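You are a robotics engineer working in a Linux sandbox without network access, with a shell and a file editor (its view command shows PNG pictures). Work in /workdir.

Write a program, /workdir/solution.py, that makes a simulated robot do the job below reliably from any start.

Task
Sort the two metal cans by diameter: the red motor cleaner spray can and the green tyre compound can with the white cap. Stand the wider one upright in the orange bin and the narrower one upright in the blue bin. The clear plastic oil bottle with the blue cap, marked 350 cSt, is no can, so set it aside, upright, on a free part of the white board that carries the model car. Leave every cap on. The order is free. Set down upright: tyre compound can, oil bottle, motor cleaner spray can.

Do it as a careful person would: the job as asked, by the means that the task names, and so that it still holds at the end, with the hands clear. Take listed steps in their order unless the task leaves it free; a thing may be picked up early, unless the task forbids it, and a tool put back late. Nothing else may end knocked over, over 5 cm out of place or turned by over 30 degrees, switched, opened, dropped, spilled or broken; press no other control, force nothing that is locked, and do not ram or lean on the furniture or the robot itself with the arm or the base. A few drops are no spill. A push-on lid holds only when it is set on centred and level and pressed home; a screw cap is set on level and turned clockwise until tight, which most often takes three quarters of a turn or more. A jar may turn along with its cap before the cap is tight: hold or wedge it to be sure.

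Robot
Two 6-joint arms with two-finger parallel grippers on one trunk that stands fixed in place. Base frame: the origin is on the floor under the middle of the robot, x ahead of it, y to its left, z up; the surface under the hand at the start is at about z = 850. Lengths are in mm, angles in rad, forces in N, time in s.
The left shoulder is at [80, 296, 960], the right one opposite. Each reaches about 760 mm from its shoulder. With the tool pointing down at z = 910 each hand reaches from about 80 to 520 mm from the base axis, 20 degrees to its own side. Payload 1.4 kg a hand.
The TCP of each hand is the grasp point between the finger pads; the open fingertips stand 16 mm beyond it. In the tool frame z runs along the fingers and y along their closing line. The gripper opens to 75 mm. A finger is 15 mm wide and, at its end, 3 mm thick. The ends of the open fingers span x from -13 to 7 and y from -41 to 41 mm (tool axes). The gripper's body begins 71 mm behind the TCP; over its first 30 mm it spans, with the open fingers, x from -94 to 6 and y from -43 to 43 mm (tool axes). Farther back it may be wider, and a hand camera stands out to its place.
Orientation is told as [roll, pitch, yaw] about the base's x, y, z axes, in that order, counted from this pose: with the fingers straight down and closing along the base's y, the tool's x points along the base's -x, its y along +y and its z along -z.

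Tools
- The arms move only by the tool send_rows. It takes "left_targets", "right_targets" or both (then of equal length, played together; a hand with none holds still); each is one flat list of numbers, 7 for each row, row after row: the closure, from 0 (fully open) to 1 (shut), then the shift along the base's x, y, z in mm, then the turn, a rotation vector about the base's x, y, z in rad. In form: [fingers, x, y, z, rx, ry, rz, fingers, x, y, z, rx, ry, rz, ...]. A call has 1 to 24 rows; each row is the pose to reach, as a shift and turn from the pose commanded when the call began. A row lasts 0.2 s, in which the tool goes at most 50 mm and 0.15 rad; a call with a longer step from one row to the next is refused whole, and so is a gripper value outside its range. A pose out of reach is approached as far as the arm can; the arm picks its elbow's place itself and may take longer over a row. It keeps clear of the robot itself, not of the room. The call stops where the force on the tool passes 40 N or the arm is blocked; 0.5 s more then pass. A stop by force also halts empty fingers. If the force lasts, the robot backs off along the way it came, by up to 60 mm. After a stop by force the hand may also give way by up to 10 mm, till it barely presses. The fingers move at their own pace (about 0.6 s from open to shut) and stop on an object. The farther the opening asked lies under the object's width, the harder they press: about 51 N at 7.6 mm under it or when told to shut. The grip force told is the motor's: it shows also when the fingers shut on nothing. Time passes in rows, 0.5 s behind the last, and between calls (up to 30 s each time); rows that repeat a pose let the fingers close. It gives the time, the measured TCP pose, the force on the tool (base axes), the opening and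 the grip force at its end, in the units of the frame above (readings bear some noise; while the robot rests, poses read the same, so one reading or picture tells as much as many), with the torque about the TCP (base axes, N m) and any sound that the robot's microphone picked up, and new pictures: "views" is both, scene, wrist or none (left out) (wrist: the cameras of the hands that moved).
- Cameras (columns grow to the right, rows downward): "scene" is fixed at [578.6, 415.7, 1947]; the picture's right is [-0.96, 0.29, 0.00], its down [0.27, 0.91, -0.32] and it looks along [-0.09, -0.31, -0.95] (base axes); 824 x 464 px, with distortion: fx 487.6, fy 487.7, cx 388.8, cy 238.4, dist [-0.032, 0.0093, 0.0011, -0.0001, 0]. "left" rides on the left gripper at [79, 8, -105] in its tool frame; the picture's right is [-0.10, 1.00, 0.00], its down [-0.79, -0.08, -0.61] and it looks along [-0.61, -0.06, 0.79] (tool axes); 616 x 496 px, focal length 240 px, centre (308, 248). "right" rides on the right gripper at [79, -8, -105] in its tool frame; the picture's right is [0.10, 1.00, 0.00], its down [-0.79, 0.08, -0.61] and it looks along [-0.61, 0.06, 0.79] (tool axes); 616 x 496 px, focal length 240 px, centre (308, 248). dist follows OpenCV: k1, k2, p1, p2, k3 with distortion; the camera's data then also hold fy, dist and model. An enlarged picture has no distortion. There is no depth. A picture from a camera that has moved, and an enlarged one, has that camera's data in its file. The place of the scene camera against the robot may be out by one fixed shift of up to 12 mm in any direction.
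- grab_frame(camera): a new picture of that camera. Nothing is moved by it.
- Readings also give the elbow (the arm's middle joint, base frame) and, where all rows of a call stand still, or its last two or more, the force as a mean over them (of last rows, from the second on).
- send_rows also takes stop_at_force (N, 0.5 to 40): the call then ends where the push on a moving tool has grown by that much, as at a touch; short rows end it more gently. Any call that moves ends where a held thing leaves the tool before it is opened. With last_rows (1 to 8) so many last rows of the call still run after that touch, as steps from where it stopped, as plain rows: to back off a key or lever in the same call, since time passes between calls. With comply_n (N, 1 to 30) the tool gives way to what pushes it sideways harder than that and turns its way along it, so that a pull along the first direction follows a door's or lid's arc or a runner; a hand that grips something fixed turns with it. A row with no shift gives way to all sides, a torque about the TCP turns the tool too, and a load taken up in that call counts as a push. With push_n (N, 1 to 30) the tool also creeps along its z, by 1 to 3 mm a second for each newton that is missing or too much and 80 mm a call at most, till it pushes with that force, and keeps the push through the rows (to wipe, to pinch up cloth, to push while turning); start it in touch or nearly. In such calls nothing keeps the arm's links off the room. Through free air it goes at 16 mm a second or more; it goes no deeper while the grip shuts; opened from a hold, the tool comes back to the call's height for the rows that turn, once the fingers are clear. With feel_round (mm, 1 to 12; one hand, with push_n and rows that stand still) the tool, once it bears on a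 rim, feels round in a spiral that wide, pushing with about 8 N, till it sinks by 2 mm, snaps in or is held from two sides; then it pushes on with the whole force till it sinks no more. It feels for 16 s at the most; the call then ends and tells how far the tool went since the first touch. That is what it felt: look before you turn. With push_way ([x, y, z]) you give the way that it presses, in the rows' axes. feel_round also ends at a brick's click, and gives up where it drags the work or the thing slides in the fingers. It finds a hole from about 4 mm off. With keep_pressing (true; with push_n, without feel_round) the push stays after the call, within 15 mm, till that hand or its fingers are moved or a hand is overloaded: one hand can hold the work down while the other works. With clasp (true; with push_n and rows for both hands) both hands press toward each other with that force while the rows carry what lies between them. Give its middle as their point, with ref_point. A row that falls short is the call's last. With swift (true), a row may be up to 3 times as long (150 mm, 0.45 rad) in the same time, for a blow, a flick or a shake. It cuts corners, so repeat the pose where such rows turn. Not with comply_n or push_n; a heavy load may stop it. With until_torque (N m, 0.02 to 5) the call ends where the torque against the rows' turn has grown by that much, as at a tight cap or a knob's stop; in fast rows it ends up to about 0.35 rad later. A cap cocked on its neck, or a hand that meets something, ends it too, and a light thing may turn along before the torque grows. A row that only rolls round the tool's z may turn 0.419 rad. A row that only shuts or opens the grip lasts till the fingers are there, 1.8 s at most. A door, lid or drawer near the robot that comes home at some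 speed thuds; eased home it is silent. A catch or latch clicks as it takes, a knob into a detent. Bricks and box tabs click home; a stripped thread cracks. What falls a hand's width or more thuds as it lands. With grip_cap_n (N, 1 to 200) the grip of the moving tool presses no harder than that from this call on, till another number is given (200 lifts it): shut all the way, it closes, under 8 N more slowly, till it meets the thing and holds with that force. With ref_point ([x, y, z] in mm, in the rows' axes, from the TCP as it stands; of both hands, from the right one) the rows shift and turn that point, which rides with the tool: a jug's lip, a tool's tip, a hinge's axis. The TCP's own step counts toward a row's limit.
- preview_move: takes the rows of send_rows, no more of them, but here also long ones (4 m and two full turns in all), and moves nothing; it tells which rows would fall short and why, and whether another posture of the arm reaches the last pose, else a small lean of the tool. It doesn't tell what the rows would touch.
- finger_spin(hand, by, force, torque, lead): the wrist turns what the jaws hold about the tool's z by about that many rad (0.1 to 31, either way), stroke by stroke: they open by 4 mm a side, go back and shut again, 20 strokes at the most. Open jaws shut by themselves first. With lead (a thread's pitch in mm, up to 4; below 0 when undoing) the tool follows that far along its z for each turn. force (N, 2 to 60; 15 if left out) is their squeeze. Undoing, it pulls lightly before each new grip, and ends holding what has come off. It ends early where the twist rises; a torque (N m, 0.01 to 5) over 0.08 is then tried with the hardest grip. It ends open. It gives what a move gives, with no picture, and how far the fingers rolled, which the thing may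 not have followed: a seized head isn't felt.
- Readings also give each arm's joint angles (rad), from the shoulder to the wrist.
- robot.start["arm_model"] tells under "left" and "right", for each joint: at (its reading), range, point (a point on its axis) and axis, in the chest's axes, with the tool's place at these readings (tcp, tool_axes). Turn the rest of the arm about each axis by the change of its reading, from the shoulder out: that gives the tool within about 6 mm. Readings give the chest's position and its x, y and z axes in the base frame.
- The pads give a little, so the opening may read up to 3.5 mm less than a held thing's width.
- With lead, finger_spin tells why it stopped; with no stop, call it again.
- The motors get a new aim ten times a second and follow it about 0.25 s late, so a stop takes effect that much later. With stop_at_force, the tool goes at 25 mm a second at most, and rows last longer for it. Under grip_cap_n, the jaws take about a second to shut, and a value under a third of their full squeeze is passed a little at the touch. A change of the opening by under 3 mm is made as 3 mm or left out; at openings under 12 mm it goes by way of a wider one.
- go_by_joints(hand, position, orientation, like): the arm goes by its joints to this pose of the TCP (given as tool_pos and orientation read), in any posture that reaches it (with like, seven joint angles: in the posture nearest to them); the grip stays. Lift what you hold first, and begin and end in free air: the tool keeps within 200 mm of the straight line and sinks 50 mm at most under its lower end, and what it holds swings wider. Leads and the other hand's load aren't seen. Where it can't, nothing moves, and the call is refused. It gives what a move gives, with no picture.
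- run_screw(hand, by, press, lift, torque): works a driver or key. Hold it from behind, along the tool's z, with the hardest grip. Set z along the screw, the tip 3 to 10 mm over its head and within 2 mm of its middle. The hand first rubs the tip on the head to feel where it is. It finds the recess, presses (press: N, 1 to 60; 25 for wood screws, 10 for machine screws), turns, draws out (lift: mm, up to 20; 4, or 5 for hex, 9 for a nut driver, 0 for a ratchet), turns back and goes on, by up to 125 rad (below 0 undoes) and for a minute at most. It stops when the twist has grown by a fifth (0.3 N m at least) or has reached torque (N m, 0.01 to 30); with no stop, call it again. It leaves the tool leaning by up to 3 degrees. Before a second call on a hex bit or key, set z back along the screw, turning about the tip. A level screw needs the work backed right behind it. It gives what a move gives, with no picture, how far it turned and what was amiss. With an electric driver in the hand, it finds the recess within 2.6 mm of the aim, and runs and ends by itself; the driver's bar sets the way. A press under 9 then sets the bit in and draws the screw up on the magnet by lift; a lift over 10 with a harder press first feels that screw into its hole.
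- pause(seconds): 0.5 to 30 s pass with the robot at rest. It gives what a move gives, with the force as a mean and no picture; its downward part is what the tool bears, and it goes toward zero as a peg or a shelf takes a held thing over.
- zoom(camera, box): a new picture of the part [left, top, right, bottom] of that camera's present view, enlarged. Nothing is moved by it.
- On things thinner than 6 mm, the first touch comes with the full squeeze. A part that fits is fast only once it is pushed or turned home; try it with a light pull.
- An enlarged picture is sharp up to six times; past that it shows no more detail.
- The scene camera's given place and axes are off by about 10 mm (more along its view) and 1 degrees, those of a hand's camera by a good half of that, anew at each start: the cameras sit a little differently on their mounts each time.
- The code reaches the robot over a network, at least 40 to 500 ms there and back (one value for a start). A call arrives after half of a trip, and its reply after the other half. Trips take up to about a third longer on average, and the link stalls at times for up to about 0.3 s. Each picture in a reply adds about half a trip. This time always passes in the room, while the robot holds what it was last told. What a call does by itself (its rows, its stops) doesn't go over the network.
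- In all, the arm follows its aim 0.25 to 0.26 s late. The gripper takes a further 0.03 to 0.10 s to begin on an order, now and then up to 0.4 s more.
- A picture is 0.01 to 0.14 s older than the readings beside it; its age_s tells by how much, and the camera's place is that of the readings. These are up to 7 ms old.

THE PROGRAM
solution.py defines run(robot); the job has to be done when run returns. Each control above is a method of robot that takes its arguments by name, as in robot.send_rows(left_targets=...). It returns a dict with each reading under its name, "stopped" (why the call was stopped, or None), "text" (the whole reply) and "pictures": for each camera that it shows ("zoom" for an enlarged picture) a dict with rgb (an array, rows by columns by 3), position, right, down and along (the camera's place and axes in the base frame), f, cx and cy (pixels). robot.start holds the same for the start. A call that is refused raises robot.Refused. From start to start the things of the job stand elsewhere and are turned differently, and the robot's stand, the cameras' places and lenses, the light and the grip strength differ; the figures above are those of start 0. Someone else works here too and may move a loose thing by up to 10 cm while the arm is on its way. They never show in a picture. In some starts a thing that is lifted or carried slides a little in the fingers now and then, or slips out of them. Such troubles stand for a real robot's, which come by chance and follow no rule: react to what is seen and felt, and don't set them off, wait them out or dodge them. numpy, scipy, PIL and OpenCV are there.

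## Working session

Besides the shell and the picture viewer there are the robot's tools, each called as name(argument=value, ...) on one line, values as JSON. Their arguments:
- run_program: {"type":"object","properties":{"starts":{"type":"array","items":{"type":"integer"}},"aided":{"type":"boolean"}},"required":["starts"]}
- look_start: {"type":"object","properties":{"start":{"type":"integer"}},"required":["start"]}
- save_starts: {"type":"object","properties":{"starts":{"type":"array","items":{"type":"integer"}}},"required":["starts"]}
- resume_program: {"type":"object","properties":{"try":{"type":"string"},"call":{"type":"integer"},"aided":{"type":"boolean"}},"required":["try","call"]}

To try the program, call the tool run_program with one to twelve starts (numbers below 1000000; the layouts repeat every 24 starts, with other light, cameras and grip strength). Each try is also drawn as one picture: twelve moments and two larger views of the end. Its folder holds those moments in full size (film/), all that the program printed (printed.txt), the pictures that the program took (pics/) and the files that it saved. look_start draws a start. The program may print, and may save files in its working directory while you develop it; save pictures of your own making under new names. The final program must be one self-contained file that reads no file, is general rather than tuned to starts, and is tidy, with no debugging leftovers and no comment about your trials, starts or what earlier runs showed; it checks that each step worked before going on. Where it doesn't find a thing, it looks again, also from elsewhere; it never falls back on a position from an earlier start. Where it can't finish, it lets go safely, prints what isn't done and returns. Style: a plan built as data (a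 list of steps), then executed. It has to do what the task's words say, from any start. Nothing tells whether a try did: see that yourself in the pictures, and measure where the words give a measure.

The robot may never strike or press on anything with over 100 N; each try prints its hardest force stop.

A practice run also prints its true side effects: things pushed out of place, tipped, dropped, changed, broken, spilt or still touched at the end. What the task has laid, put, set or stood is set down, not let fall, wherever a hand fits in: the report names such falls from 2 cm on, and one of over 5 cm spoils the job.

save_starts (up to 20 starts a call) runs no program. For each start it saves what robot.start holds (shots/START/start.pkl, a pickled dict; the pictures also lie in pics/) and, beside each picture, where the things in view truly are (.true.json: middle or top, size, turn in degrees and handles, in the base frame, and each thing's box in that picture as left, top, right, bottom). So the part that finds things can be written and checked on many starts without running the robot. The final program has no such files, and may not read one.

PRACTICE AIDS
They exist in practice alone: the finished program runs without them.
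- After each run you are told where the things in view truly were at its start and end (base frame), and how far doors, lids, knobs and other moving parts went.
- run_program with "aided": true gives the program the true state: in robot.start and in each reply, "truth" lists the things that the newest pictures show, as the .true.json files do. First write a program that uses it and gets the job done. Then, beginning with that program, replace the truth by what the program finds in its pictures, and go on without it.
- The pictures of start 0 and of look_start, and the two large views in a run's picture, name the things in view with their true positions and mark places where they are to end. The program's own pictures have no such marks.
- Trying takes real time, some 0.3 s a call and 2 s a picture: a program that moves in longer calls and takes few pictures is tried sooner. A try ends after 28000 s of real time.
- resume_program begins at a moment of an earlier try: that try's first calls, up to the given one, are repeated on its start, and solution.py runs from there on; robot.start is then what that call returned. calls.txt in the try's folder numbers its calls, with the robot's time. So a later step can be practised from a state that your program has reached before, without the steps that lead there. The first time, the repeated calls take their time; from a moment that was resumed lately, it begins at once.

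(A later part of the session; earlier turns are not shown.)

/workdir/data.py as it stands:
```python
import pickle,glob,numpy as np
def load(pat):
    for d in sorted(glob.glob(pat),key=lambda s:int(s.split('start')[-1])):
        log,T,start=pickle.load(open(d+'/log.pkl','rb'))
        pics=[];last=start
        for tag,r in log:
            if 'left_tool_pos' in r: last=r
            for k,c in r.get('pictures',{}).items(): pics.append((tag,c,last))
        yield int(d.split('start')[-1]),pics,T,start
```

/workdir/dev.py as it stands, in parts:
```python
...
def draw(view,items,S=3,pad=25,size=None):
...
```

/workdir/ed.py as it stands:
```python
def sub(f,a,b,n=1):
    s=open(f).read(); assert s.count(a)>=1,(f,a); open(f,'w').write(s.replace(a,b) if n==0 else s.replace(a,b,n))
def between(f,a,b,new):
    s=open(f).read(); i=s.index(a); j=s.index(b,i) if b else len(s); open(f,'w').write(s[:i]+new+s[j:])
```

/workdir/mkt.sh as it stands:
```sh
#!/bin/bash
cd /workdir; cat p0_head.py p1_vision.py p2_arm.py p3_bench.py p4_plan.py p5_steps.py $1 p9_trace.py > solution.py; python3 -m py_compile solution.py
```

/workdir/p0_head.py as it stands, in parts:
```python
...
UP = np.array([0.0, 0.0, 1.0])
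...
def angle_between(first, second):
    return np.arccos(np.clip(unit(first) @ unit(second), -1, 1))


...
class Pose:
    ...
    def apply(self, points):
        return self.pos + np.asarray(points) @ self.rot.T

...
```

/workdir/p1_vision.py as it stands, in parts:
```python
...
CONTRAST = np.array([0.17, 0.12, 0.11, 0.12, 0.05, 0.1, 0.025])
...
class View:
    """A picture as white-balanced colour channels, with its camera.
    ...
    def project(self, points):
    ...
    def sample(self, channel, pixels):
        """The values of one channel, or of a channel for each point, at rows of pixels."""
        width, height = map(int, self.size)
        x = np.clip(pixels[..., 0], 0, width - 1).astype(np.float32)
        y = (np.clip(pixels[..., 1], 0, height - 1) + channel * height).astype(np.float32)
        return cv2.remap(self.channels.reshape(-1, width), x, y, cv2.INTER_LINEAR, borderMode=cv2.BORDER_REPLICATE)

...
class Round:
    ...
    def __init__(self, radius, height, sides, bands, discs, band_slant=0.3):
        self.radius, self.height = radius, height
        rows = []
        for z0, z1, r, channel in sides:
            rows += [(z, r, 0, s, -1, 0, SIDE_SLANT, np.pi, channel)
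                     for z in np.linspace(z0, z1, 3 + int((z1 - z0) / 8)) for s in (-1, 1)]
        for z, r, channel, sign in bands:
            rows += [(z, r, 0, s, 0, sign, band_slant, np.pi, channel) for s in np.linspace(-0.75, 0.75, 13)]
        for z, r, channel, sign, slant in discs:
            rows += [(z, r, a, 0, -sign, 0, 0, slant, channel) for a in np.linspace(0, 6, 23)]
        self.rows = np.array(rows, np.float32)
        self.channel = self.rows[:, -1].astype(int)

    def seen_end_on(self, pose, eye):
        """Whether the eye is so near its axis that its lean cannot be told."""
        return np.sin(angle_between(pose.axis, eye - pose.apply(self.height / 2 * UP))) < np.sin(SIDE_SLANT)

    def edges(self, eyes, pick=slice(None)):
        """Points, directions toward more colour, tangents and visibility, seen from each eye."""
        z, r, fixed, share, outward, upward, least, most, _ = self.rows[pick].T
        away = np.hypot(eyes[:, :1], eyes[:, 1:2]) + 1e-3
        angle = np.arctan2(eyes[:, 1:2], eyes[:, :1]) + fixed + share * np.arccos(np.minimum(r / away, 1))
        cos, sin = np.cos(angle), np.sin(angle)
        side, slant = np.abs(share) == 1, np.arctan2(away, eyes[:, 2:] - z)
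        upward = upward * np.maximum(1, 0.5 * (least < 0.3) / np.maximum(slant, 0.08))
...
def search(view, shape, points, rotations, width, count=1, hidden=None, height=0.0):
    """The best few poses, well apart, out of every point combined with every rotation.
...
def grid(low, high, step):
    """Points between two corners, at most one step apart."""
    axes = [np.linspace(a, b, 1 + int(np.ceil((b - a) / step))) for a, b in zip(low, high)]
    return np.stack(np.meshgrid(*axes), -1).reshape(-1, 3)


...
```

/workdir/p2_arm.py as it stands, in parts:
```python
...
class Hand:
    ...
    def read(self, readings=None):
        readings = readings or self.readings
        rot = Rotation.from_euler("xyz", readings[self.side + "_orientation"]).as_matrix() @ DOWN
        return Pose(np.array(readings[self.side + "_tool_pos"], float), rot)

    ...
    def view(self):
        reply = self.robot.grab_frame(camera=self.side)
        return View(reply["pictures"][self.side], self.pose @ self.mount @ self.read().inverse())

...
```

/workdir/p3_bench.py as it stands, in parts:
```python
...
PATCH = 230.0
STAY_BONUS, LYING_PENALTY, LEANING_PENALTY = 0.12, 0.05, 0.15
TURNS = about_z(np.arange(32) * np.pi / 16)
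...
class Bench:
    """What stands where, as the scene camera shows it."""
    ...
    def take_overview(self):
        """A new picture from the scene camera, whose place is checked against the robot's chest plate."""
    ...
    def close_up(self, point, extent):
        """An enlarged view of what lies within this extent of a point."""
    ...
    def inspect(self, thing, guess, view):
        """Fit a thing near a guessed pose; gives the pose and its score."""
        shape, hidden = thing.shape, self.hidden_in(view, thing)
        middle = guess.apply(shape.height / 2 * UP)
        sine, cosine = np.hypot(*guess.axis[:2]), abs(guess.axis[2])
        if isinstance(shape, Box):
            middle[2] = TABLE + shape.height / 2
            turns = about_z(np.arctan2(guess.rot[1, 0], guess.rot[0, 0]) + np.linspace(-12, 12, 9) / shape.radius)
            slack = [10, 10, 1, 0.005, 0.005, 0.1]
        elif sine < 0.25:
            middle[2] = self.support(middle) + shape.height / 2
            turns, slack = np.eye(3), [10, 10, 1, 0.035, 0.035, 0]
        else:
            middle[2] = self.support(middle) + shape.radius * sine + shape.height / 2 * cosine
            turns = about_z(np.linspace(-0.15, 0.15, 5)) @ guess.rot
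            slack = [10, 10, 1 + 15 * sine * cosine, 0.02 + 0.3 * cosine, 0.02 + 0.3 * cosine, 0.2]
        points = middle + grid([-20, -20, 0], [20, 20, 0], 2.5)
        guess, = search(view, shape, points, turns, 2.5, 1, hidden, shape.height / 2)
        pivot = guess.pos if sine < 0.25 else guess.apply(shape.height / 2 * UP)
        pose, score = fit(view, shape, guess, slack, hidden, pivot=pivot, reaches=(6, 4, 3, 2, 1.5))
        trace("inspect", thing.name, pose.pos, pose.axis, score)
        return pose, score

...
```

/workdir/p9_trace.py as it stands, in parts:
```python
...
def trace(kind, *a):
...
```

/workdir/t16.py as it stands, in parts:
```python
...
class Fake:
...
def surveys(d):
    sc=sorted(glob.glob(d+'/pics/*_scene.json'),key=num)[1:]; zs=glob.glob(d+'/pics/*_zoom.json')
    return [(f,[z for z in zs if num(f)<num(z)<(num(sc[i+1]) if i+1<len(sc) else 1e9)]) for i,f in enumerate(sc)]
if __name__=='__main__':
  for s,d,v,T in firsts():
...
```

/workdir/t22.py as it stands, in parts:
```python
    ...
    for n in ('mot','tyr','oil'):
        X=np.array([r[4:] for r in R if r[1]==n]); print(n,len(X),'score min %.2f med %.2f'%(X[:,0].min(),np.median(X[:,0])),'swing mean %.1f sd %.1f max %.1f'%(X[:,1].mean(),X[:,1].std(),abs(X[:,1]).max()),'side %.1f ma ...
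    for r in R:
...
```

run_program(starts=[54,56,57,60], aided=true)

```text
start 54: the program ran to its end; ended at 350 s after 242 calls; force stops 0; side effects: none; picture: runs/021_start54/film.png
truly, at the start (base frame, mm): tyre compound can middle [527.0, -280.0, 897.0], turned -90.0 degrees; parts bin middle [439.0, -390.0, 875.0], turned 83.0 degrees; damper oil bottle middle [455.0, -100.0, 905.0], turned -41.0 degrees; set-up board middle [808.0, -100.0, 860.0], turned -90.0 degrees; motor cleaner can middle [487.0, 151.0, 939.0], turned 8.0 degrees; parts bin middle [350.0, 173.0, 875.0], turned 174.0 degrees; dauber cap middle [526.0, -280.0, 907.0], turned -90.0 degrees; spray button middle [487.0, 151.0, 1037.0], slid to -0.0 (shut 0.0, open 3.0); measuring cup middle [380.0, -80.0, 879.0], turned -90.0 degrees; battery pack middle [650.0, 320.0, 862.0], turned -83.0 degrees; oil bottle cap middle [455.0, -100.0, 955.0], turned -41.0 degrees; battery pack middle [718.0, 275.0, 862.0], turned -86.0 degrees; lap timer start key middle [658.0, 503.0, 866.0], slid to -0.0 (shut 0.0, open 1.0); pocket lap timer middle [670.0, 490.0, 859.0], turned -90.0 degrees; cleaning swab middle [715.0, 152.0, 855.0], turned -22.0 degrees; spur gear middle [660.0, -404.0, 859.0], turned -90.0 degrees
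truly, at the end (base frame, mm): tyre compound can middle [439.0, -393.0, 899.0], turned 175.0 degrees; parts bin middle [440.0, -390.0, 875.0], turned 83.0 degrees; damper oil bottle middle [630.0, -213.0, 922.0], turned -60.0 degrees; set-up board middle [808.0, -100.0, 860.0], turned -90.0 degrees; motor cleaner can middle [356.0, 172.0, 943.0], turned 10.0 degrees; parts bin middle [352.0, 172.0, 875.0], turned 174.0 degrees; dauber cap middle [439.0, -393.0, 909.0], turned 175.0 degrees; spray button middle [356.0, 172.0, 1041.0], slid to -0.0 (shut 0.0, open 3.0)
truly, parts that move: spray button slides from 0 (shut) to 3 (open) mm: -0 at the start, -0 to -0 on the way, -0 at the end; lap timer start key slides from 0 (shut) to 1 (open) mm: -0 at the start, -0 to -0 on the way, -0 at the end; wheel hub turns from 0 (shut) to 360 (open) degrees: 0 at the start, 0 to 0 on the way, 0 at the end; rear axle turns from 0 (shut) to 360 (open) degrees: 0 at the start, 0 to 0 on the way, 0 at the end; pinion gear turns from 0 (shut) to 360 (open) degrees: -0 at the start, -0 to -0 on the way, -0 at the end
Setback: the motor cleaner spray can is not where it was.
Setback: the tyre compound can is not where it was.
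Done: the motor cleaner spray can (66 mm across) stands in its place, the orange bin.
Done: the tyre compound can (54 mm across) stands in its place, the blue bin.
Done: the oil bottle (37 mm across) stands in its place, the white board.

start 56: the program ran to its end; ended at 357 s after 265 calls; force stops 0; side effects: none; picture: runs/021_start56/film.png
truly, at the start (base frame, mm): tyre compound can middle [527.0, -280.0, 897.0], turned -90.0 degrees; parts bin middle [356.0, -215.0, 875.0], turned 94.0 degrees; damper oil bottle middle [507.0, -150.0, 905.0], turned 90.0 degrees; set-up board middle [808.0, -100.0, 860.0], turned -90.0 degrees; motor cleaner can middle [500.0, 15.0, 939.0], turned 165.0 degrees; parts bin middle [418.0, 167.0, 875.0], turned 76.0 degrees; battery pack middle [650.0, 320.0, 862.0], turned -83.0 degrees; lap timer reset key middle [658.0, 477.0, 866.0], slid to -0.0 (shut 0.0, open 1.0); battery pack middle [718.0, 275.0, 862.0], turned -86.0 degrees; tools drawer middle [481.0, -700.0, 652.0], slid to 0.0 (shut 0.0, open 380.0); lap timer start key middle [658.0, 503.0, 866.0], slid to -0.0 (shut 0.0, open 1.0); pocket lap timer middle [670.0, 490.0, 859.0], turned -90.0 degrees; spray button middle [500.0, 15.0, 1037.0], slid to -0.0 (shut 0.0, open 3.0); cleaning swab middle [715.0, 152.0, 855.0], turned -22.0 degrees; dusting brush middle [638.0, -594.0, 858.0], turned -20.0 degrees; measuring cup middle [380.0, -80.0, 879.0], turned -90.0 degrees
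truly, at the end (base frame, mm): tyre compound can middle [356.0, -213.0, 899.0], turned 1.0 degrees; parts bin middle [356.0, -215.0, 875.0], turned 94.0 degrees; damper oil bottle middle [651.0, -197.0, 922.0], turned 68.0 degrees; set-up board middle [808.0, -100.0, 860.0], turned -90.0 degrees; motor cleaner can middle [421.0, 167.0, 943.0], turned 179.0 degrees; parts bin middle [421.0, 166.0, 875.0], turned 76.0 degrees; dauber cap middle [356.0, -213.0, 909.0], turned 1.0 degrees
truly, parts that move: lap timer reset key slides from 0 (shut) to 1 (open) mm: -0 at the start, -0 to -0 on the way, -0 at the end; tools drawer slides from 0 (shut) to 380 (open) mm: 0 at the start, 0 to 0 on the way, 0 at the end; lap timer start key slides from 0 (shut) to 1 (open) mm: -0 at the start, -0 to -0 on the way, -0 at the end; spray button slides from 0 (shut) to 3 (open) mm: -0 at the start, -0 to -0 on the way, -0 at the end; rear axle turns from 0 (shut) to 360 (open) degrees: 0 at the start, 0 to 0 on the way, 0 at the end; wheel hub turns from 0 (shut) to 360 (open) degrees: 0 at the start, 0 to 0 on the way, 0 at the end; pinion gear turns from 0 (shut) to 360 (open) degrees: -0 at the start, -0 to -0 on the way, -0 at the end
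Setback: the motor cleaner spray can is not where it was.
Setback: the oil bottle is not where it was.
Setback: the tyre compound can is not where it was.
Done: the motor cleaner spray can (67 mm across) stands in its place, the orange bin.
Done: the tyre compound can (54 mm across) stands in its place, the blue bin.
Done: the oil bottle (40 mm across) stands in its place, the white board.

start 57: the program ran to its end; ended at 699 s after 493 calls; force stops 0; side effects: none; picture: runs/021_start57/film.png
truly, at the start (base frame, mm): tyre compound can middle [527.0, -280.0, 897.0], turned -90.0 degrees; parts bin middle [370.0, -381.0, 875.0], turned -129.0 degrees; damper oil bottle middle [456.0, -164.0, 905.0], turned -28.0 degrees; set-up board middle [808.0, -100.0, 860.0], turned -90.0 degrees; motor cleaner can middle [512.0, -16.0, 939.0], turned -44.0 degrees; parts bin middle [356.0, 131.0, 875.0], turned -111.0 degrees; battery pack middle [650.0, 320.0, 862.0], turned -83.0 degrees; lap timer reset key middle [658.0, 477.0, 866.0], slid to -0.0 (shut 0.0, open 1.0); battery pack middle [718.0, 275.0, 862.0], turned -86.0 degrees; pocket lap timer middle [670.0, 490.0, 859.0], turned -90.0 degrees; tools drawer middle [481.0, -700.0, 652.0], slid to 0.0 (shut 0.0, open 380.0); cleaning swab middle [715.0, 152.0, 855.0], turned -22.0 degrees; spray button middle [512.0, -16.0, 1037.0], slid to -0.0 (shut 0.0, open 3.0); measuring cup middle [380.0, -80.0, 879.0], turned -90.0 degrees; battery pack middle [785.0, 270.0, 862.0], turned -93.0 degrees; dusting brush middle [638.0, -594.0, 858.0], turned -20.0 degrees
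truly, at the end (base frame, mm): tyre compound can middle [373.0, -379.0, 899.0], turned -46.0 degrees; parts bin middle [370.0, -381.0, 875.0], turned -129.0 degrees; damper oil bottle middle [456.0, -164.0, 905.0], turned -28.0 degrees; set-up board middle [808.0, -100.0, 860.0], turned -90.0 degrees; motor cleaner can middle [358.0, 132.0, 943.0], turned -21.0 degrees; parts bin middle [356.0, 131.0, 875.0], turned -112.0 degrees; dauber cap middle [373.0, -379.0, 909.0], turned -46.0 degrees; spray button middle [358.0, 132.0, 1041.0], slid to -0.0 (shut 0.0, open 3.0)
truly, parts that move: lap timer reset key slides from 0 (shut) to 1 (open) mm: -0 at the start, -0 to -0 on the way, -0 at the end; tools drawer slides from 0 (shut) to 380 (open) mm: 0 at the start, 0 to 0 on the way, 0 at the end; spray button slides from 0 (shut) to 3 (open) mm: -0 at the start, -0 to -0 on the way, -0 at the end; rear axle turns from 0 (shut) to 360 (open) degrees: 0 at the start, 0 to 0 on the way, 0 at the end; wheel hub turns from 0 (shut) to 360 (open) degrees: 0 at the start, 0 to 0 on the way, 0 at the end; pinion gear turns from 0 (shut) to 360 (open) degrees: -0 at the start, -0 to -0 on the way, -0 at the end
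Setback: the motor cleaner spray can is not where it was.
Setback: the oil bottle is not where it was.
Setback: the tyre compound can is not where it was.
Setback: the oil bottle is not where it was.
Setback: the oil bottle is not where it was.
Setback: the oil bottle is not where it was.
Setback: the oil bottle is not where it was.
Setback: the oil bottle is not where it was.
Setback: the oil bottle is not where it was.
Setback: the oil bottle is not where it was.
Setback: the oil bottle is not where it was.
Done: the motor cleaner spray can (66 mm across) stands in its place, the orange bin.
Done: the tyre compound can (54 mm across) stands in its place, the blue bin.
NOT done: the oil bottle does not stand in its place.

start 60: the program ran to its end; ended at 284 s after 247 calls; force stops 0; side effects: none; picture: runs/021_start60/film.png
truly, at the start (base frame, mm): tyre compound can middle [527.0, 20.0, 897.0], turned -90.0 degrees; parts bin middle [390.0, -107.0, 875.0], turned -140.0 degrees; damper oil bottle middle [391.0, 156.0, 905.0], turned -113.0 degrees; set-up board middle [808.0, 200.0, 860.0], turned -90.0 degrees; motor cleaner can middle [519.0, 275.0, 941.0], turned 98.0 degrees; parts bin middle [400.0, 450.0, 875.0], turned 167.0 degrees; measuring cup middle [380.0, 220.0, 879.0], turned -90.0 degrees; oil bottle cap middle [391.0, 156.0, 955.0], turned -113.0 degrees; dusting brush middle [638.0, -294.0, 858.0], turned -20.0 degrees; spray button middle [514.0, 275.0, 1038.0], slid to -0.0 (shut 0.0, open 3.0); tools drawer middle [481.0, -400.0, 652.0], slid to 0.0 (shut 0.0, open 380.0); spur gear middle [660.0, -154.0, 859.0], turned -90.0 degrees; parts tray middle [660.0, -130.0, 863.0], turned -90.0 degrees; spur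 gear middle [660.0, -104.0, 859.0], turned -90.0 degrees; dauber cap middle [526.0, 20.0, 907.0], turned -90.0 degrees; rear axle middle [649.0, 192.0, 904.0], turned to 0.0 degrees (shut 0.0, open 360.0)
truly, at the end (base frame, mm): tyre compound can middle [396.0, -103.0, 899.0], turned -93.0 degrees; parts bin middle [392.0, -106.0, 875.0], turned -140.0 degrees; damper oil bottle middle [656.0, 307.0, 922.0], turned -57.0 degrees; set-up board middle [808.0, 200.0, 860.0], turned -90.0 degrees; motor cleaner can middle [408.0, 452.0, 943.0], turned 120.0 degrees; parts bin middle [403.0, 452.0, 875.0], turned 167.0 degrees; spray button middle [408.0, 452.0, 1041.0], slid to -0.0 (shut 0.0, open 3.0)
truly, parts that move: spray button slides from 0 (shut) to 3 (open) mm: -0 at the start, -0 to -0 on the way, -0 at the end; tools drawer slides from 0 (shut) to 380 (open) mm: 0 at the start, 0 to 0 on the way, 0 at the end; rear axle turns from 0 (shut) to 360 (open) degrees: 0 at the start, 0 to 0 on the way, 0 at the end; wheel hub turns from 0 (shut) to 360 (open) degrees: 0 at the start, 0 to 0 on the way, 0 at the end; pinion gear turns from 0 (shut) to 360 (open) degrees: -0 at the start, -0 to -0 on the way, -0 at the end
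Setback: the tyre compound can is not where it was.
Setback: the oil bottle is not where it was.
Done: the motor cleaner spray can (66 mm across) stands in its place, the orange bin.
Done: the tyre compound can (52 mm across) stands in its place, the blue bin.
Done: the oil bottle (38 mm across) stands in its place, the white board.
```

```bash
cd /workdir && grep -E "^(FAKE|SETB|move|sight.*oil|inspect oil)" runs/021_start57/trace.txt | cut -c1-125 | awk '!/^inspect/ || $NF>0.3' | sed -n 4,44p; grep -h FAKE runs/021_start{54,56,60}/trace.txt | tr '\n' ';'
```

```text
inspect oil bottle [ 687.43 -343.78  849.99] [0. 0. 1.] 0.37
FAKE motor cleaner spray can [-47.98  -1.79   0.  ]
move right pitch 0.7 grasp [460.5 -18.5 972.1] swing -0.02 target [352.6 131.5 853.1] cost 0.1 orange bin 898.0
SETBACK the motor cleaner spray can is not where it was
inspect oil bottle [661.97  85.4  849.99] [0. 0. 1.] 0.49
move right pitch 0.7 grasp [508.7 -17.  972.1] swing 0.03 target [352.7 131.5 853.1] cost 0.2 orange bin 898.0
FAKE orange bin [82.38  3.71  0.  ]
inspect oil bottle [661.86  85.46 849.99] [0. 0. 1.] 0.49
move left pitch 0.9 grasp [662.1  85.5 914. ] swing -0.05 target [639.4  -1.5 867.1] cost 76.4 white board 898.0
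sight 22 oil bottle off 27 [-28.6 -11.6 -22.7] [-0.7  4.2 -0.4] score 0.25 err [-21.2  14.2  -2.6] [-1.6 -3.7  1.5]
SETBACK the oil bottle is not where it was
inspect oil bottle [662.33  85.37 849.99] [-0.  0.  1.] 0.48
inspect oil bottle [662.25  85.21 850.  ] [0. 0. 1.] 0.49
inspect oil bottle [662.2   53.63 849.99] [-0.  0.  1.] 0.49
inspect oil bottle [658.75  41.96 867.  ] [-0. -0.  1.] 0.4
inspect oil bottle [651.23   9.35 868.54] [-0.05  1.   -0.  ] 0.31
inspect oil bottle [622.1  123.55 859.2 ] [ 0.36 -0.33  0.88] 0.45
FAKE tyre compound can [-82.73 -26.93   0.  ]
move right pitch 0.52 grasp [ 437.6 -307.   886. ] swing 0.42 target [ 365.6 -381.3  852.6] cost 10.3 blue bin 898.0
SETBACK the tyre compound can is not where it was
inspect oil bottle [661.98  85.43 849.99] [0. 0. 1.] 0.49
inspect oil bottle [662.16  85.23 850.  ] [0. 0. 1.] 0.49
inspect oil bottle [657.87  53.47 849.99] [-0.  0.  1.] 0.46
inspect oil bottle [658.81  41.92 867.  ] [-0. -0.  1.] 0.4
inspect oil bottle [651.44   9.37 868.49] [-0.05  1.   -0.  ] 0.31
inspect oil bottle [624.21 123.95 858.91] [ 0.34 -0.33  0.88] 0.48
move right pitch 0.51 grasp [ 520.2 -280.   886. ] swing -0.02 target [ 365.6 -381.3  852.6] cost 8.6 blue bin 898.0
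FAKE blue bin [-17.91   0.27   0.  ]
inspect oil bottle [662.27  85.5  850.  ] [0. 0. 1.] 0.49
inspect oil bottle [662.32  85.22 849.99] [-0.  0.  1.] 0.49
inspect oil bottle [658.17  53.63 849.99] [-0.  0.  1.] 0.48
inspect oil bottle [ 398.26 -265.84  868.48] [-0.69 -0.72  0.  ] 0.32
inspect oil bottle [ 437.2  -297.94  868.47] [-0.63 -0.78  0.  ] 0.42
inspect oil bottle [ 467.5  -322.39  873.02] [-0.59 -0.72  0.37] 0.32
inspect oil bottle [622.05 124.16 859.23] [ 0.36 -0.33  0.87] 0.47
move left pitch 0.9 grasp [662.3  85.5 914. ] swing -0.05 target [639.4  -1.5 867.1] cost 76.6 white board 898.0
sight 42 oil bottle off 26 [-27.7 -12.5 -24. ] [-0.7  4.2 -0.4] score 0.29 err [-21.7  14.8  -4. ] [-1.7 -3.6  1.5]
SETBACK the oil bottle is not where it was
inspect oil bottle [662.    85.47 849.99] [0. 0. 1.] 0.49
inspect oil bottle [662.26  85.19 850.  ] [-0.  0.  1.] 0.49
inspect oil bottle [658.   53.6 850. ] [-0.  0.  1.] 0.47
FAKE motor cleaner spray can [-20.4  -53.26   0.  ];FAKE orange bin [13.61 29.33  0.  ];FAKE tyre compound can [-65.45   2.87   0.  ];FAKE blue bin [-34.    34.51   0.  ];FAKE oil bottle [  2.79 -15.09   0.  ];FAKE motor cleaner spray can [-63.52 -31.27   0.  ];FAKE orange bin [-21.81  65.76   0.  ];FAKE oil bottle [ -2.72 -40.99   0.  ];FAKE tyre compound can [-5.92 38.12  0.  ];FAKE blue bin [20.71 15.56  0.  ];FAKE motor cleaner spray can [-7.61 21.3   0.  ];FAKE orange bin [-19.54   9.42   0.  ];FAKE tyre compound can [-10.41 -90.69   0.  ];FAKE blue bin [ 20.71 -88.2    0.  ];FAKE oil bottle [35.28 -2.45  0.  ];
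```

```bash
cd /workdir && sed -n '/^step survey/,/^step approach/p' runs/021_start57/trace.txt | head -34 | grep -v truth | cut -c1-110; python3 - <<'E'
import sys; sys.argv=['x']
from t16 import *
d='runs/021_start57'; sc,zs=surveys(d)[0]
F=Fake(sc,zs); B=dev.Bench(F); B.take_overview()
v=B.close_up(np.array([456,-164,905.]),110); P=dev.Pose(np.array([456,-164,850.]))
p,s=B.inspect(B.bottle,P,v); print(p.pos,s)
a=draw(v,[(dev.OIL_BOTTLE,p)],S=2,pad=90); cv2.imwrite('v/b.png',np.hstack([cv2.resize(a,(464,464)),B.overview.data['rgb'][...,::-1]]))
E
```

```text
step survey
plate 0.8 [20.7  -9.14 13.27]
inspect white board [ 805.71 -101.53  850.04] [ 0. -0.  1.] 0.77
inspect white board [ 846.43 -101.64  850.13] [ 0. -0.  1.] 0.52
inspect white board [ 725.65 -101.14  850.24] [-0. -0.  1.] 0.52
inspect motor cleaner spray can [508.49 -16.04 850.07] [ 0.   -0.01  1.  ] 0.7
inspect motor cleaner spray can [ 541.2  -269.67  849.96] [-0.  0.  1.] 0.28
inspect motor cleaner spray can [ 719.09 -132.87  867.  ] [ 0. -0.  1.] 0.12
inspect motor cleaner spray can [723.42 -85.79 867.03] [-0.   -0.01  1.  ] 0.06
inspect tyre compound can [ 520.76 -279.47  850.04] [-0.01 -0.01  1.  ] 0.47
inspect tyre compound can [ 672.5  -145.95  867.01] [-0.01  0.    1.  ] 0.12
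inspect tyre compound can [668.83 -52.24 867.02] [0.01 0.   1.  ] 0.17
inspect tyre compound can [ 654.1  -335.75  850.01] [0. 0. 1.] 0.16
inspect oil bottle [ 455.6  -164.54  850.03] [-0.03  0.    1.  ] 0.48
inspect oil bottle [662.3   85.14 850.  ] [-0.  0.  1.] 0.49
inspect oil bottle [658.07  53.55 849.99] [-0.  0.  1.] 0.47
inspect oil bottle [ 687.43 -343.78  849.99] [0. 0. 1.] 0.37
inspect orange bin [352.63 131.47 850.08] [0. 0. 1.] 0.82
inspect orange bin [381.91 119.79 850.06] [0. 0. 1.] 0.37
inspect orange bin [348.04 119.88 850.01] [-0. -0.  1.] 0.43
inspect blue bin [ 365.48 -381.24  849.55] [-0. -0.  1.] 0.74
inspect blue bin [ 356.77 -374.12  849.73] [-0. -0.  1.] 0.53
inspect blue bin [ 362.21 -342.23  849.96] [0. 0. 1.] 0.41
cup [ 441.85 -170.87  850.  ] 0.45
cup [377.65 -80.94 850.  ] 0.69
cup [ 467.21 -163.37  850.  ] 0.55
cup [524.05 -64.45 850.  ] 0.18
spots [[639.0, -206.0], [640.0, -2.0], [663.0, -209.0], [661.0, 7.0]]
step approach motor cleaner spray can
step survey
inspect white board [ 805.57 -101.54  849.98] [ 0. -0.  1.] 0.77
inspect motor cleaner spray can [474.58 -43.09 849.99] [ 0.   -0.01  1.  ] 0.03
inspect motor cleaner spray can [508.45 -16.11 850.08] [ 0.   -0.01  1.  ] 0.69
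inspect motor cleaner spray can [508.51 -16.23 850.05] [ 0.   -0.01  1.  ] 0.7
[ 452.6 -164.8  850.1] 0.6786382584964816
```

View /workdir/v/b.png

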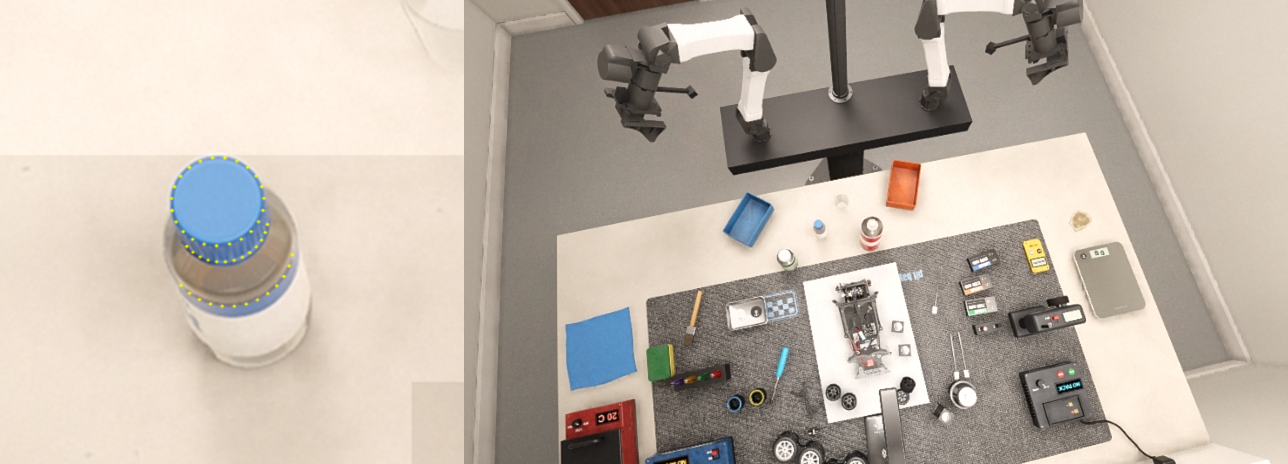

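```bash
cd /workdir && cat > margins.py <<'E'
import re,glob,sys,json
import numpy as np
N={'motor':'motor cleaner can','tyre':'tyre compound can','oil':'damper oil bottle'}
rows={k:[] for k in N}
for f in sorted(glob.glob('runs/%s_start*/trace.txt'%sys.argv[1])):
    try: T=[t for l in list(open(f[:-9]+'truth.jsonl'))[:12] for t in json.loads(l)[1]]
    except: continue
    if not T: continue
    L=open(f).read().split('step survey')[1].split('step ')[0].split('\n')
    for k,n in N.items():
        c=next((np.array(t['centre'][:2]) for t in T if t['name']==n),None)
        if c is None: continue
        R=[(np.array(re.search(r'\[(.*?)\]',l)[1].split(),float)[:2],float(l.split()[-1])) for l in L if l.startswith('inspect '+k)]
        tr=max([s for p,s in R if np.linalg.norm(p-c)<15],default=0); fa=max([(s,tuple(p.round())) for p,s in R if np.linalg.norm(p-c)>=15],default=(0,0))
        rows[k].append((round(tr-fa[0],2),f[5:-10],tr,fa[0],[int(x) for x in fa[1]] if fa[1] else 0))
for k in rows: print(k,len(rows[k]),'true min',min(r[2] for r in rows[k]),'false max',max(r[3] for r in rows[k])); [print('  ',*r) for r in sorted(rows[k])[:6]]
E
python3 margins.py '0[12]*'
```

```text
motor 58 true min 0 false max 0.52
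   -0.52 013_start17 0 0.52 [545, -85]
   -0.5 013_start15 0 0.5 [521, -282]
   0.14 016_start16 0.47 0.33 [656, -90]
   0.2 019_start16 0.47 0.27 [656, -88]
   0.22 014_start16 0.47 0.25 [656, -89]
   0.23 018_start16 0.47 0.24 [658, -88]
tyre 58 true min 0 false max 0.48
   -0.48 012_start1 0 0.48 [723, -421]
   -0.47 012_start12 0 0.47 [734, -368]
   -0.41 012_start13 0 0.41 [725, -460]
   -0.39 012_start15 0 0.39 [670, -385]
   -0.36 013_start15 0 0.36 [669, -387]
   -0.24 013_start17 0 0.24 [724, 61]
oil 58 true min 0 false max 0.5
   -0.27 020_start55 0 0.27 [428, -24]
   -0.01 021_start57 0.48 0.49 [662, 85]
   0.0 015_start22 0.5 0.5 [679, -104]
   0.01 017_start22 0.5 0.49 [679, -104]
   0.09 017_start0 0.58 0.49 [646, 358]
   0.1 015_start0 0.58 0.48 [646, 358]
```

```bash
cd /workdir && python3 margins.py '0[12][4-9]' | head -16; python3 margins.py '02*' | grep -A3 -E "^(mot|tyr)"; cat > t24.py <<'E'
# candidates of the first surveys with their real close-ups
import sys; sys.argv=sys.argv[:1]
from t16 import *
import re
N={'motor':('motor cleaner can','spray_can'),'tyre':('tyre compound can','tyre_can'),'oil':('damper oil bottle','bottle')}
A=[]
for d in sorted(glob.glob('runs/01[4-9]_start*')+glob.glob('runs/02*_start*')):
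    if not os.path.exists(d+'/truth.jsonl'): continue
    T=[t for l in list(open(d+'/truth.jsonl'))[:12] for t in json.loads(l)[1]]
    S=surveys(d); B=dev.Bench(Fake(S[0][0],[])); B.take_overview(); C=(B.correction.pos,B.correction.rot)
    parts=open(d+'/trace.txt').read().split('step survey')[1:]
    nsc=0
    for si,part in enumerate([parts[0],parts[-1]]):
        sc,zs=S[0] if si==0 else S[-1]
        if si and 'NOT' in open(d+'/printed.txt').read(): continue
        Z=[]
        for z in zs:
            c=json.load(open(z)); v=dev.View.__new__(dev.View); v.data=c; v.camera=B.correction@dev.Pose(np.array(c['position'],float),np.column_stack([c[x] for x in ('right','down','along')])); Z.append((z,v))
        for l in part.split('step ')[0].split('\n'):
            k=l.split()[1] if l.startswith('inspect') else None
            if k not in N: continue
            p,a=(np.array(g.split(),float) for g in re.findall(r'\[(.*?)\]',l)); c=next((np.array(t['centre'][:2]) for t in T if t['name']==N[k][0]),None)
            if c is None or a[2]<0.97: continue
            mid=p+50*UP; z=min((x for x in Z if x[1].data['f']>2500),key=lambda x:np.linalg.norm(x[1].project(mid)-np.array([x[1].data.get('w',0),0])*0-np.array(cv2.imread(x[0][:-5]+'.png').shape[1::-1])/2) if 0 else np.linalg.norm((x[1].project(mid)-[232,232])))
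            if si and float(l.split()[-1])<0.35: continue
            A.append((z[0],C,N[k][1],p,float(l.split()[-1]),bool(si or np.linalg.norm(p[:2]-c)<15),si))
pickle.dump(A,open('cands.pkl','wb')); print(len(A)); print(cv2.imread(A[0][0][:-5]+'.png').shape,[json.load(open(z))['f'] for z in zs])
E
python3 t24.py
```

```text
motor 40 true min 0.47 false max 0.35
   0.14 016_start16 0.47 0.33 [656, -90]
   0.2 019_start16 0.47 0.27 [656, -88]
   0.22 014_start16 0.47 0.25 [656, -89]
   0.23 018_start16 0.47 0.24 [658, -88]
   0.24 017_start16 0.47 0.23 [656, -89]
   0.3 017_start4 0.6 0.3 [652, 206]
tyre 40 true min 0.41 false max 0.35
   0.19 015_start14 0.41 0.22 [602, 321]
   0.22 019_start45 0.43 0.21 [659, -87]
   0.26 017_start16 0.61 0.35 [661, -86]
   0.26 017_start18 0.49 0.23 [540, -81]
   0.28 014_start17 0.48 0.2 [689, -262]
   0.3 016_start16 0.61 0.31 [661, -86]
oil 40 true min 0.5 false max 0.5
   0.0 015_start22 0.5 0.5 [679, -104]
motor 6 true min 0.66 false max 0.28
   0.42 021_start57 0.7 0.28 [541, -270]
   0.43 021_start56 0.66 0.23 [530, -264]
   0.46 021_start54 0.66 0.2 [644, -463]
--
tyre 6 true min 0.47 false max 0.3
   0.24 021_start56 0.54 0.3 [661, -87]
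   0.3 021_start57 0.47 0.17 [669, -52]
   0.41 020_start53 0.52 0.11 [551, -234]Traceback (most recent call last):
  File "/workdir/t24.py", line 24, in <module>
    mid=p+50*UP; z=min((x for x in Z if x[1].data['f']>2500),key=lambda x:np.linalg.norm(x[1].project(mid)-np.array([x[1].data.get('w',0),0])*0-np.array(cv2.imread(x[0][:-5]+'.png').shape[1::-1])/2) if 0 else np.linalg.norm((x[1].project(mid)-[232,232])))
                   ~~~^^^^^^^^^^^^^^^^^^^^^^^^^^^^^^^^^^^^^^^^^^^^^^^^^^^^^^^^^^^^^^^^^^^^^^^^^^^^^^^^^^^^^^^^^^^^^^^^^^^^^^^^^^^^^^^^^^^^^^^^^^^^^^^^^^^^^^^^^^^^^^^^^^^^^^^^^^^^^^^^^^^^^^^^^^^^^^^^^^^^^^^^^^^^^^^^^^^^^^^^^^^^^^^^^^^^^^^^^^^^^^^^^^^^^^^^^
ValueError: min() iterable argument is empty
```

```bash
cd /workdir && python3 - <<'E'
s=open('t24.py').read()
i=s.index("            mid=p+50*UP;"); j=s.index("\n",i)
s=s[:i]+"            mid=p+getattr(B,N[k][1]).shape.height/2*UP; z=min(Z,key=lambda x:np.linalg.norm(x[1].project(mid)-SZ[x[0]]/2)*3000/x[1].data['f'])"+s[j:]
s=s.replace("Z.append((z,v))","Z.append((z,v)); SZ[z]=np.array(Image.open(z[:-5]+'.png').size)").replace("A=[]\n","A=[]; SZ={}\nfrom PIL import Image\n")
open('t24.py','w').write(s)
E
python3 t24.py; cat > t25.py <<'E'
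import sys; ARG=sys.argv[1:]; sys.argv=sys.argv[:1]
from t16 import *
from multiprocessing import Pool
A=pickle.load(open('cands.pkl','rb')); B0=dev.Bench(None)
def one(a):
    z,C,n,p,s,ok,si=a; v=dev.View(pic(z),dev.Pose(*C)); th=getattr(B0,n); B0.support=lambda q:p[2].round()
    pose,sc=B0.inspect(th,dev.Pose(p+[2,-1,0]),v)
    return n,ok,si,s,sc,z[5:-10],pose.pos
if __name__=='__main__':
    R=Pool(2).map(one,A)
    for n in ('spray_can','tyre_can','bottle'):
        for name,sel in (('true',lambda r:r[1] and not r[2]),('placed',lambda r:r[2]),('false',lambda r:not r[1])):
            X=sorted((r for r in R if r[0]==n and sel(r)),key=lambda r:r[4]*(-1 if name=='false' else 1))
            print(n,name,len(X),'med %.2f'%np.median([r[4] for r in X]),' '.join('%.2f(%s)'%(r[4],r[5].replace('_start','s').replace('/pics','')) for r in X[:5]))
E
time python3 t25.py
```

```text
653
(460, 824, 3) [1500.4, 1937.9, 1877.3, 2258.3, 1723.7, 884.5, 2273.8, 1166.4]
spray_can true 61 med 0.76 0.47(019s16/028) 0.47(017s16/028) 0.47(014s16/028) 0.47(018s16/028) 0.47(016s16/028)
spray_can placed 32 med 0.76 0.57(014s17/190) 0.58(019s41/321) 0.59(014s15/171) 0.60(015s23/185) 0.60(014s6/181)
spray_can false 125 med 0.16 0.31(014s6/029) 0.30(017s6/029) 0.30(021s56/035) 0.29(014s15/032) 0.29(016s16/033)
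tyre_can true 52 med 0.70 0.33(014s17/032) 0.42(015s14/032) 0.43(019s45/034) 0.49(016s18/032) 0.49(021s57/031)
tyre_can placed 32 med 0.64 0.42(015s4/180) 0.42(017s4/244) 0.43(014s16/174) 0.43(019s16/515) 0.46(019s45/257)
tyre_can false 134 med 0.17 0.35(018s16/031) 0.34(019s41/037) 0.33(017s18/028) 0.32(016s6/033) 0.32(017s22/036)
bottle true 49 med 0.73 0.48(021s57/039) 0.50(017s22/037) 0.51(015s22/038) 0.54(021s54/039) 0.57(015s19/037)
bottle placed 32 med 0.67 0.51(015s14/212) 0.53(020s53/192) 0.53(018s2/372) 0.53(015s2/179) 0.54(021s60/271)
bottle false 136 med 0.32 0.52(015s0/038) 0.49(017s22/039) 0.49(021s57/041) 0.48(018s0/040) 0.48(015s4/041)
real	0m59.390s
user	1m27.452s
sys	0m27.917s
```

```bash
cd /workdir && cat > t26.py <<'E'
from t25 import *
R=Pool(2).map(one,A); ims=[]
def tile(i):
    z,C,n,p,s,ok,si=A[i]; v=dev.View(pic(z),dev.Pose(*C)); th=getattr(B0,n); B0.support=lambda q:p[2].round()
    pose,sc=B0.inspect(th,dev.Pose(p+[2,-1,0]),v)
    im=cv2.resize(draw(v,[(th.shape,pose)],S=2,pad=22),(260,260)); sl=angle_between(v.camera.pos-pose.pos,UP)
    cv2.putText(im,'%.2f %s sl%.2f'%(sc,'T' if ok else 'F',sl),(3,18),0,0.6,(0,0,255),2); return im
def pick(n,ok,k):
    X=sorted((i for i,r in enumerate(R) if r[0]==n and r[1]==ok),key=lambda i:R[i][4]*(1 if ok else -1)); out=[]
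    for i in X:
        if all(np.linalg.norm(R[i][6]-R[j][6])>12 for j in out): out.append(i)
    return out[:k]
rows=[pick('bottle',True,4)+pick('bottle',False,2),pick('tyre_can',True,5)+pick('tyre_can',False,1),pick('spray_can',True,4)+pick('spray_can',False,2)]
cv2.imwrite('v/a.png',np.vstack([np.hstack([tile(i) for i in r]) for r in rows]))
E
sed -i 's/^COL=.*/COL=[(0,255,0),(255,255,0),(255,255,0),(0,255,255),(255,0,255),(255,0,0),(0,0,255)]/' dev.py; python3 t26.py
```

```text
(no output)
```

View /workdir/v/a.png

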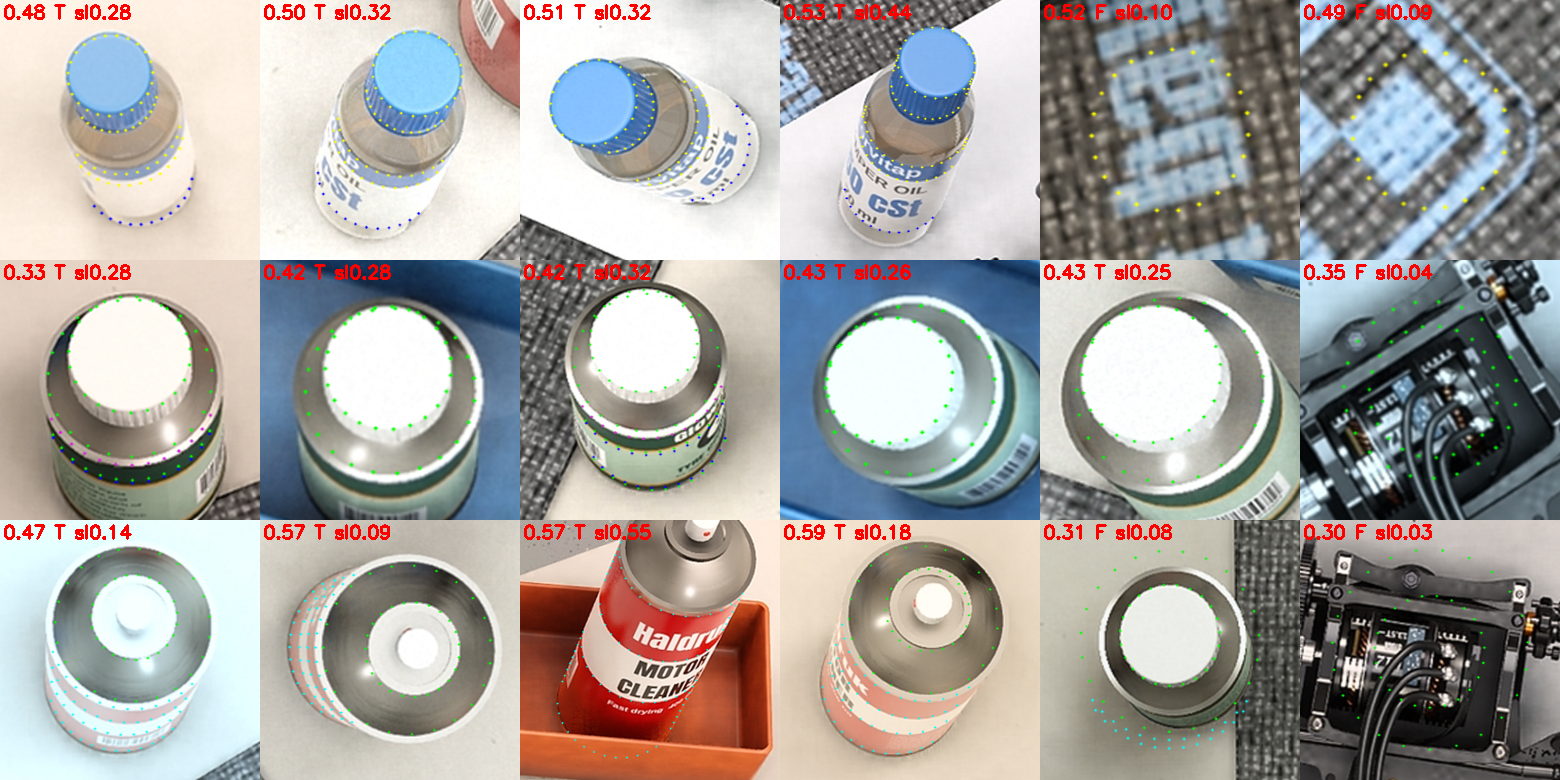

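```bash
cd /workdir && cat > /tmp/e1.py <<'E'
from ed import *
sub('p1_vision.py','''        self.channel = self.rows[:, -1].astype(int)

    def seen_end_on''','''        self.channel = self.rows[:, -1].astype(int)
        self.top = next(disc for disc in discs if disc[3] > 0)

    def plain_top(self, view, pose):
        """From 1 where its top shows one even colour to -1 where it is patterned; 0 if it faces elsewhere."""
        z, radius, channel, _, slant = self.top
        if angle_between(pose.axis, view.camera.pos - pose.apply(z * UP)) > slant:
            return 0.0
        points = grid([-0.55 * radius, -0.55 * radius, z], [0.55 * radius, 0.55 * radius, z], 1.2)
        low, high = np.percentile(view.sample(channel, view.project(pose.apply(points))[None]), [10, 90])
        return np.interp(low / (high + CONTRAST[channel] / 4), [0.3, 0.6], [-1, 1])

    def seen_end_on''')
sub('p3_bench.py','''        trace("inspect", thing.name''','''        if isinstance(shape, Round):
            score += PLAIN_TOP_BONUS * shape.plain_top(view, pose)
        trace("inspect", thing.name''')
sub('p3_bench.py','STAY_BONUS, LYING_PENALTY, LEANING_PENALTY = 0.12, 0.05, 0.15','STAY_BONUS, PLAIN_TOP_BONUS = 0.12, 0.15\nLYING_PENALTY, LEANING_PENALTY = 0.05, 0.15')
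E
PYTHONPATH=. python3 /tmp/e1.py; python3 t25.py
```

```text
spray_can true 61 med 0.81 0.61(019s41/030) 0.61(019s41/030) 0.62(019s16/028) 0.62(017s16/028) 0.62(014s16/028)
spray_can placed 32 med 0.80 0.57(014s17/190) 0.58(019s41/321) 0.59(014s15/171) 0.60(015s23/185) 0.60(014s6/181)
spray_can false 125 med 0.18 0.46(014s6/029) 0.45(017s6/029) 0.44(014s15/032) 0.43(021s57/031) 0.42(014s17/030)
tyre_can true 52 med 0.85 0.48(014s17/032) 0.57(015s14/032) 0.58(019s45/034) 0.64(016s18/032) 0.64(021s57/031)
tyre_can placed 32 med 0.79 0.57(015s4/180) 0.57(017s4/244) 0.58(014s16/174) 0.58(019s16/515) 0.61(019s45/257)
tyre_can false 134 med 0.16 0.47(014s15/033) 0.47(021s54/037) 0.46(014s17/036) 0.44(019s49/037) 0.43(015s22/034)
bottle true 49 med 0.88 0.63(021s57/039) 0.65(017s22/037) 0.66(015s22/038) 0.69(021s54/039) 0.72(015s19/037)
bottle placed 32 med 0.82 0.66(015s14/212) 0.68(020s53/192) 0.68(018s2/372) 0.68(015s2/179) 0.69(021s60/271)
bottle false 136 med 0.31 0.49(017s22/038) 0.49(015s22/037) 0.44(018s2/043) 0.44(016s2/042) 0.44(015s2/042)
```

```bash
cd /workdir && sed -i "s/^rows=.*/rows=[pick('bottle',False,6),pick('tyre_can',False,6),pick('spray_can',False,6)]/" t26.py && python3 t26.py
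```

```text
(no output)
```

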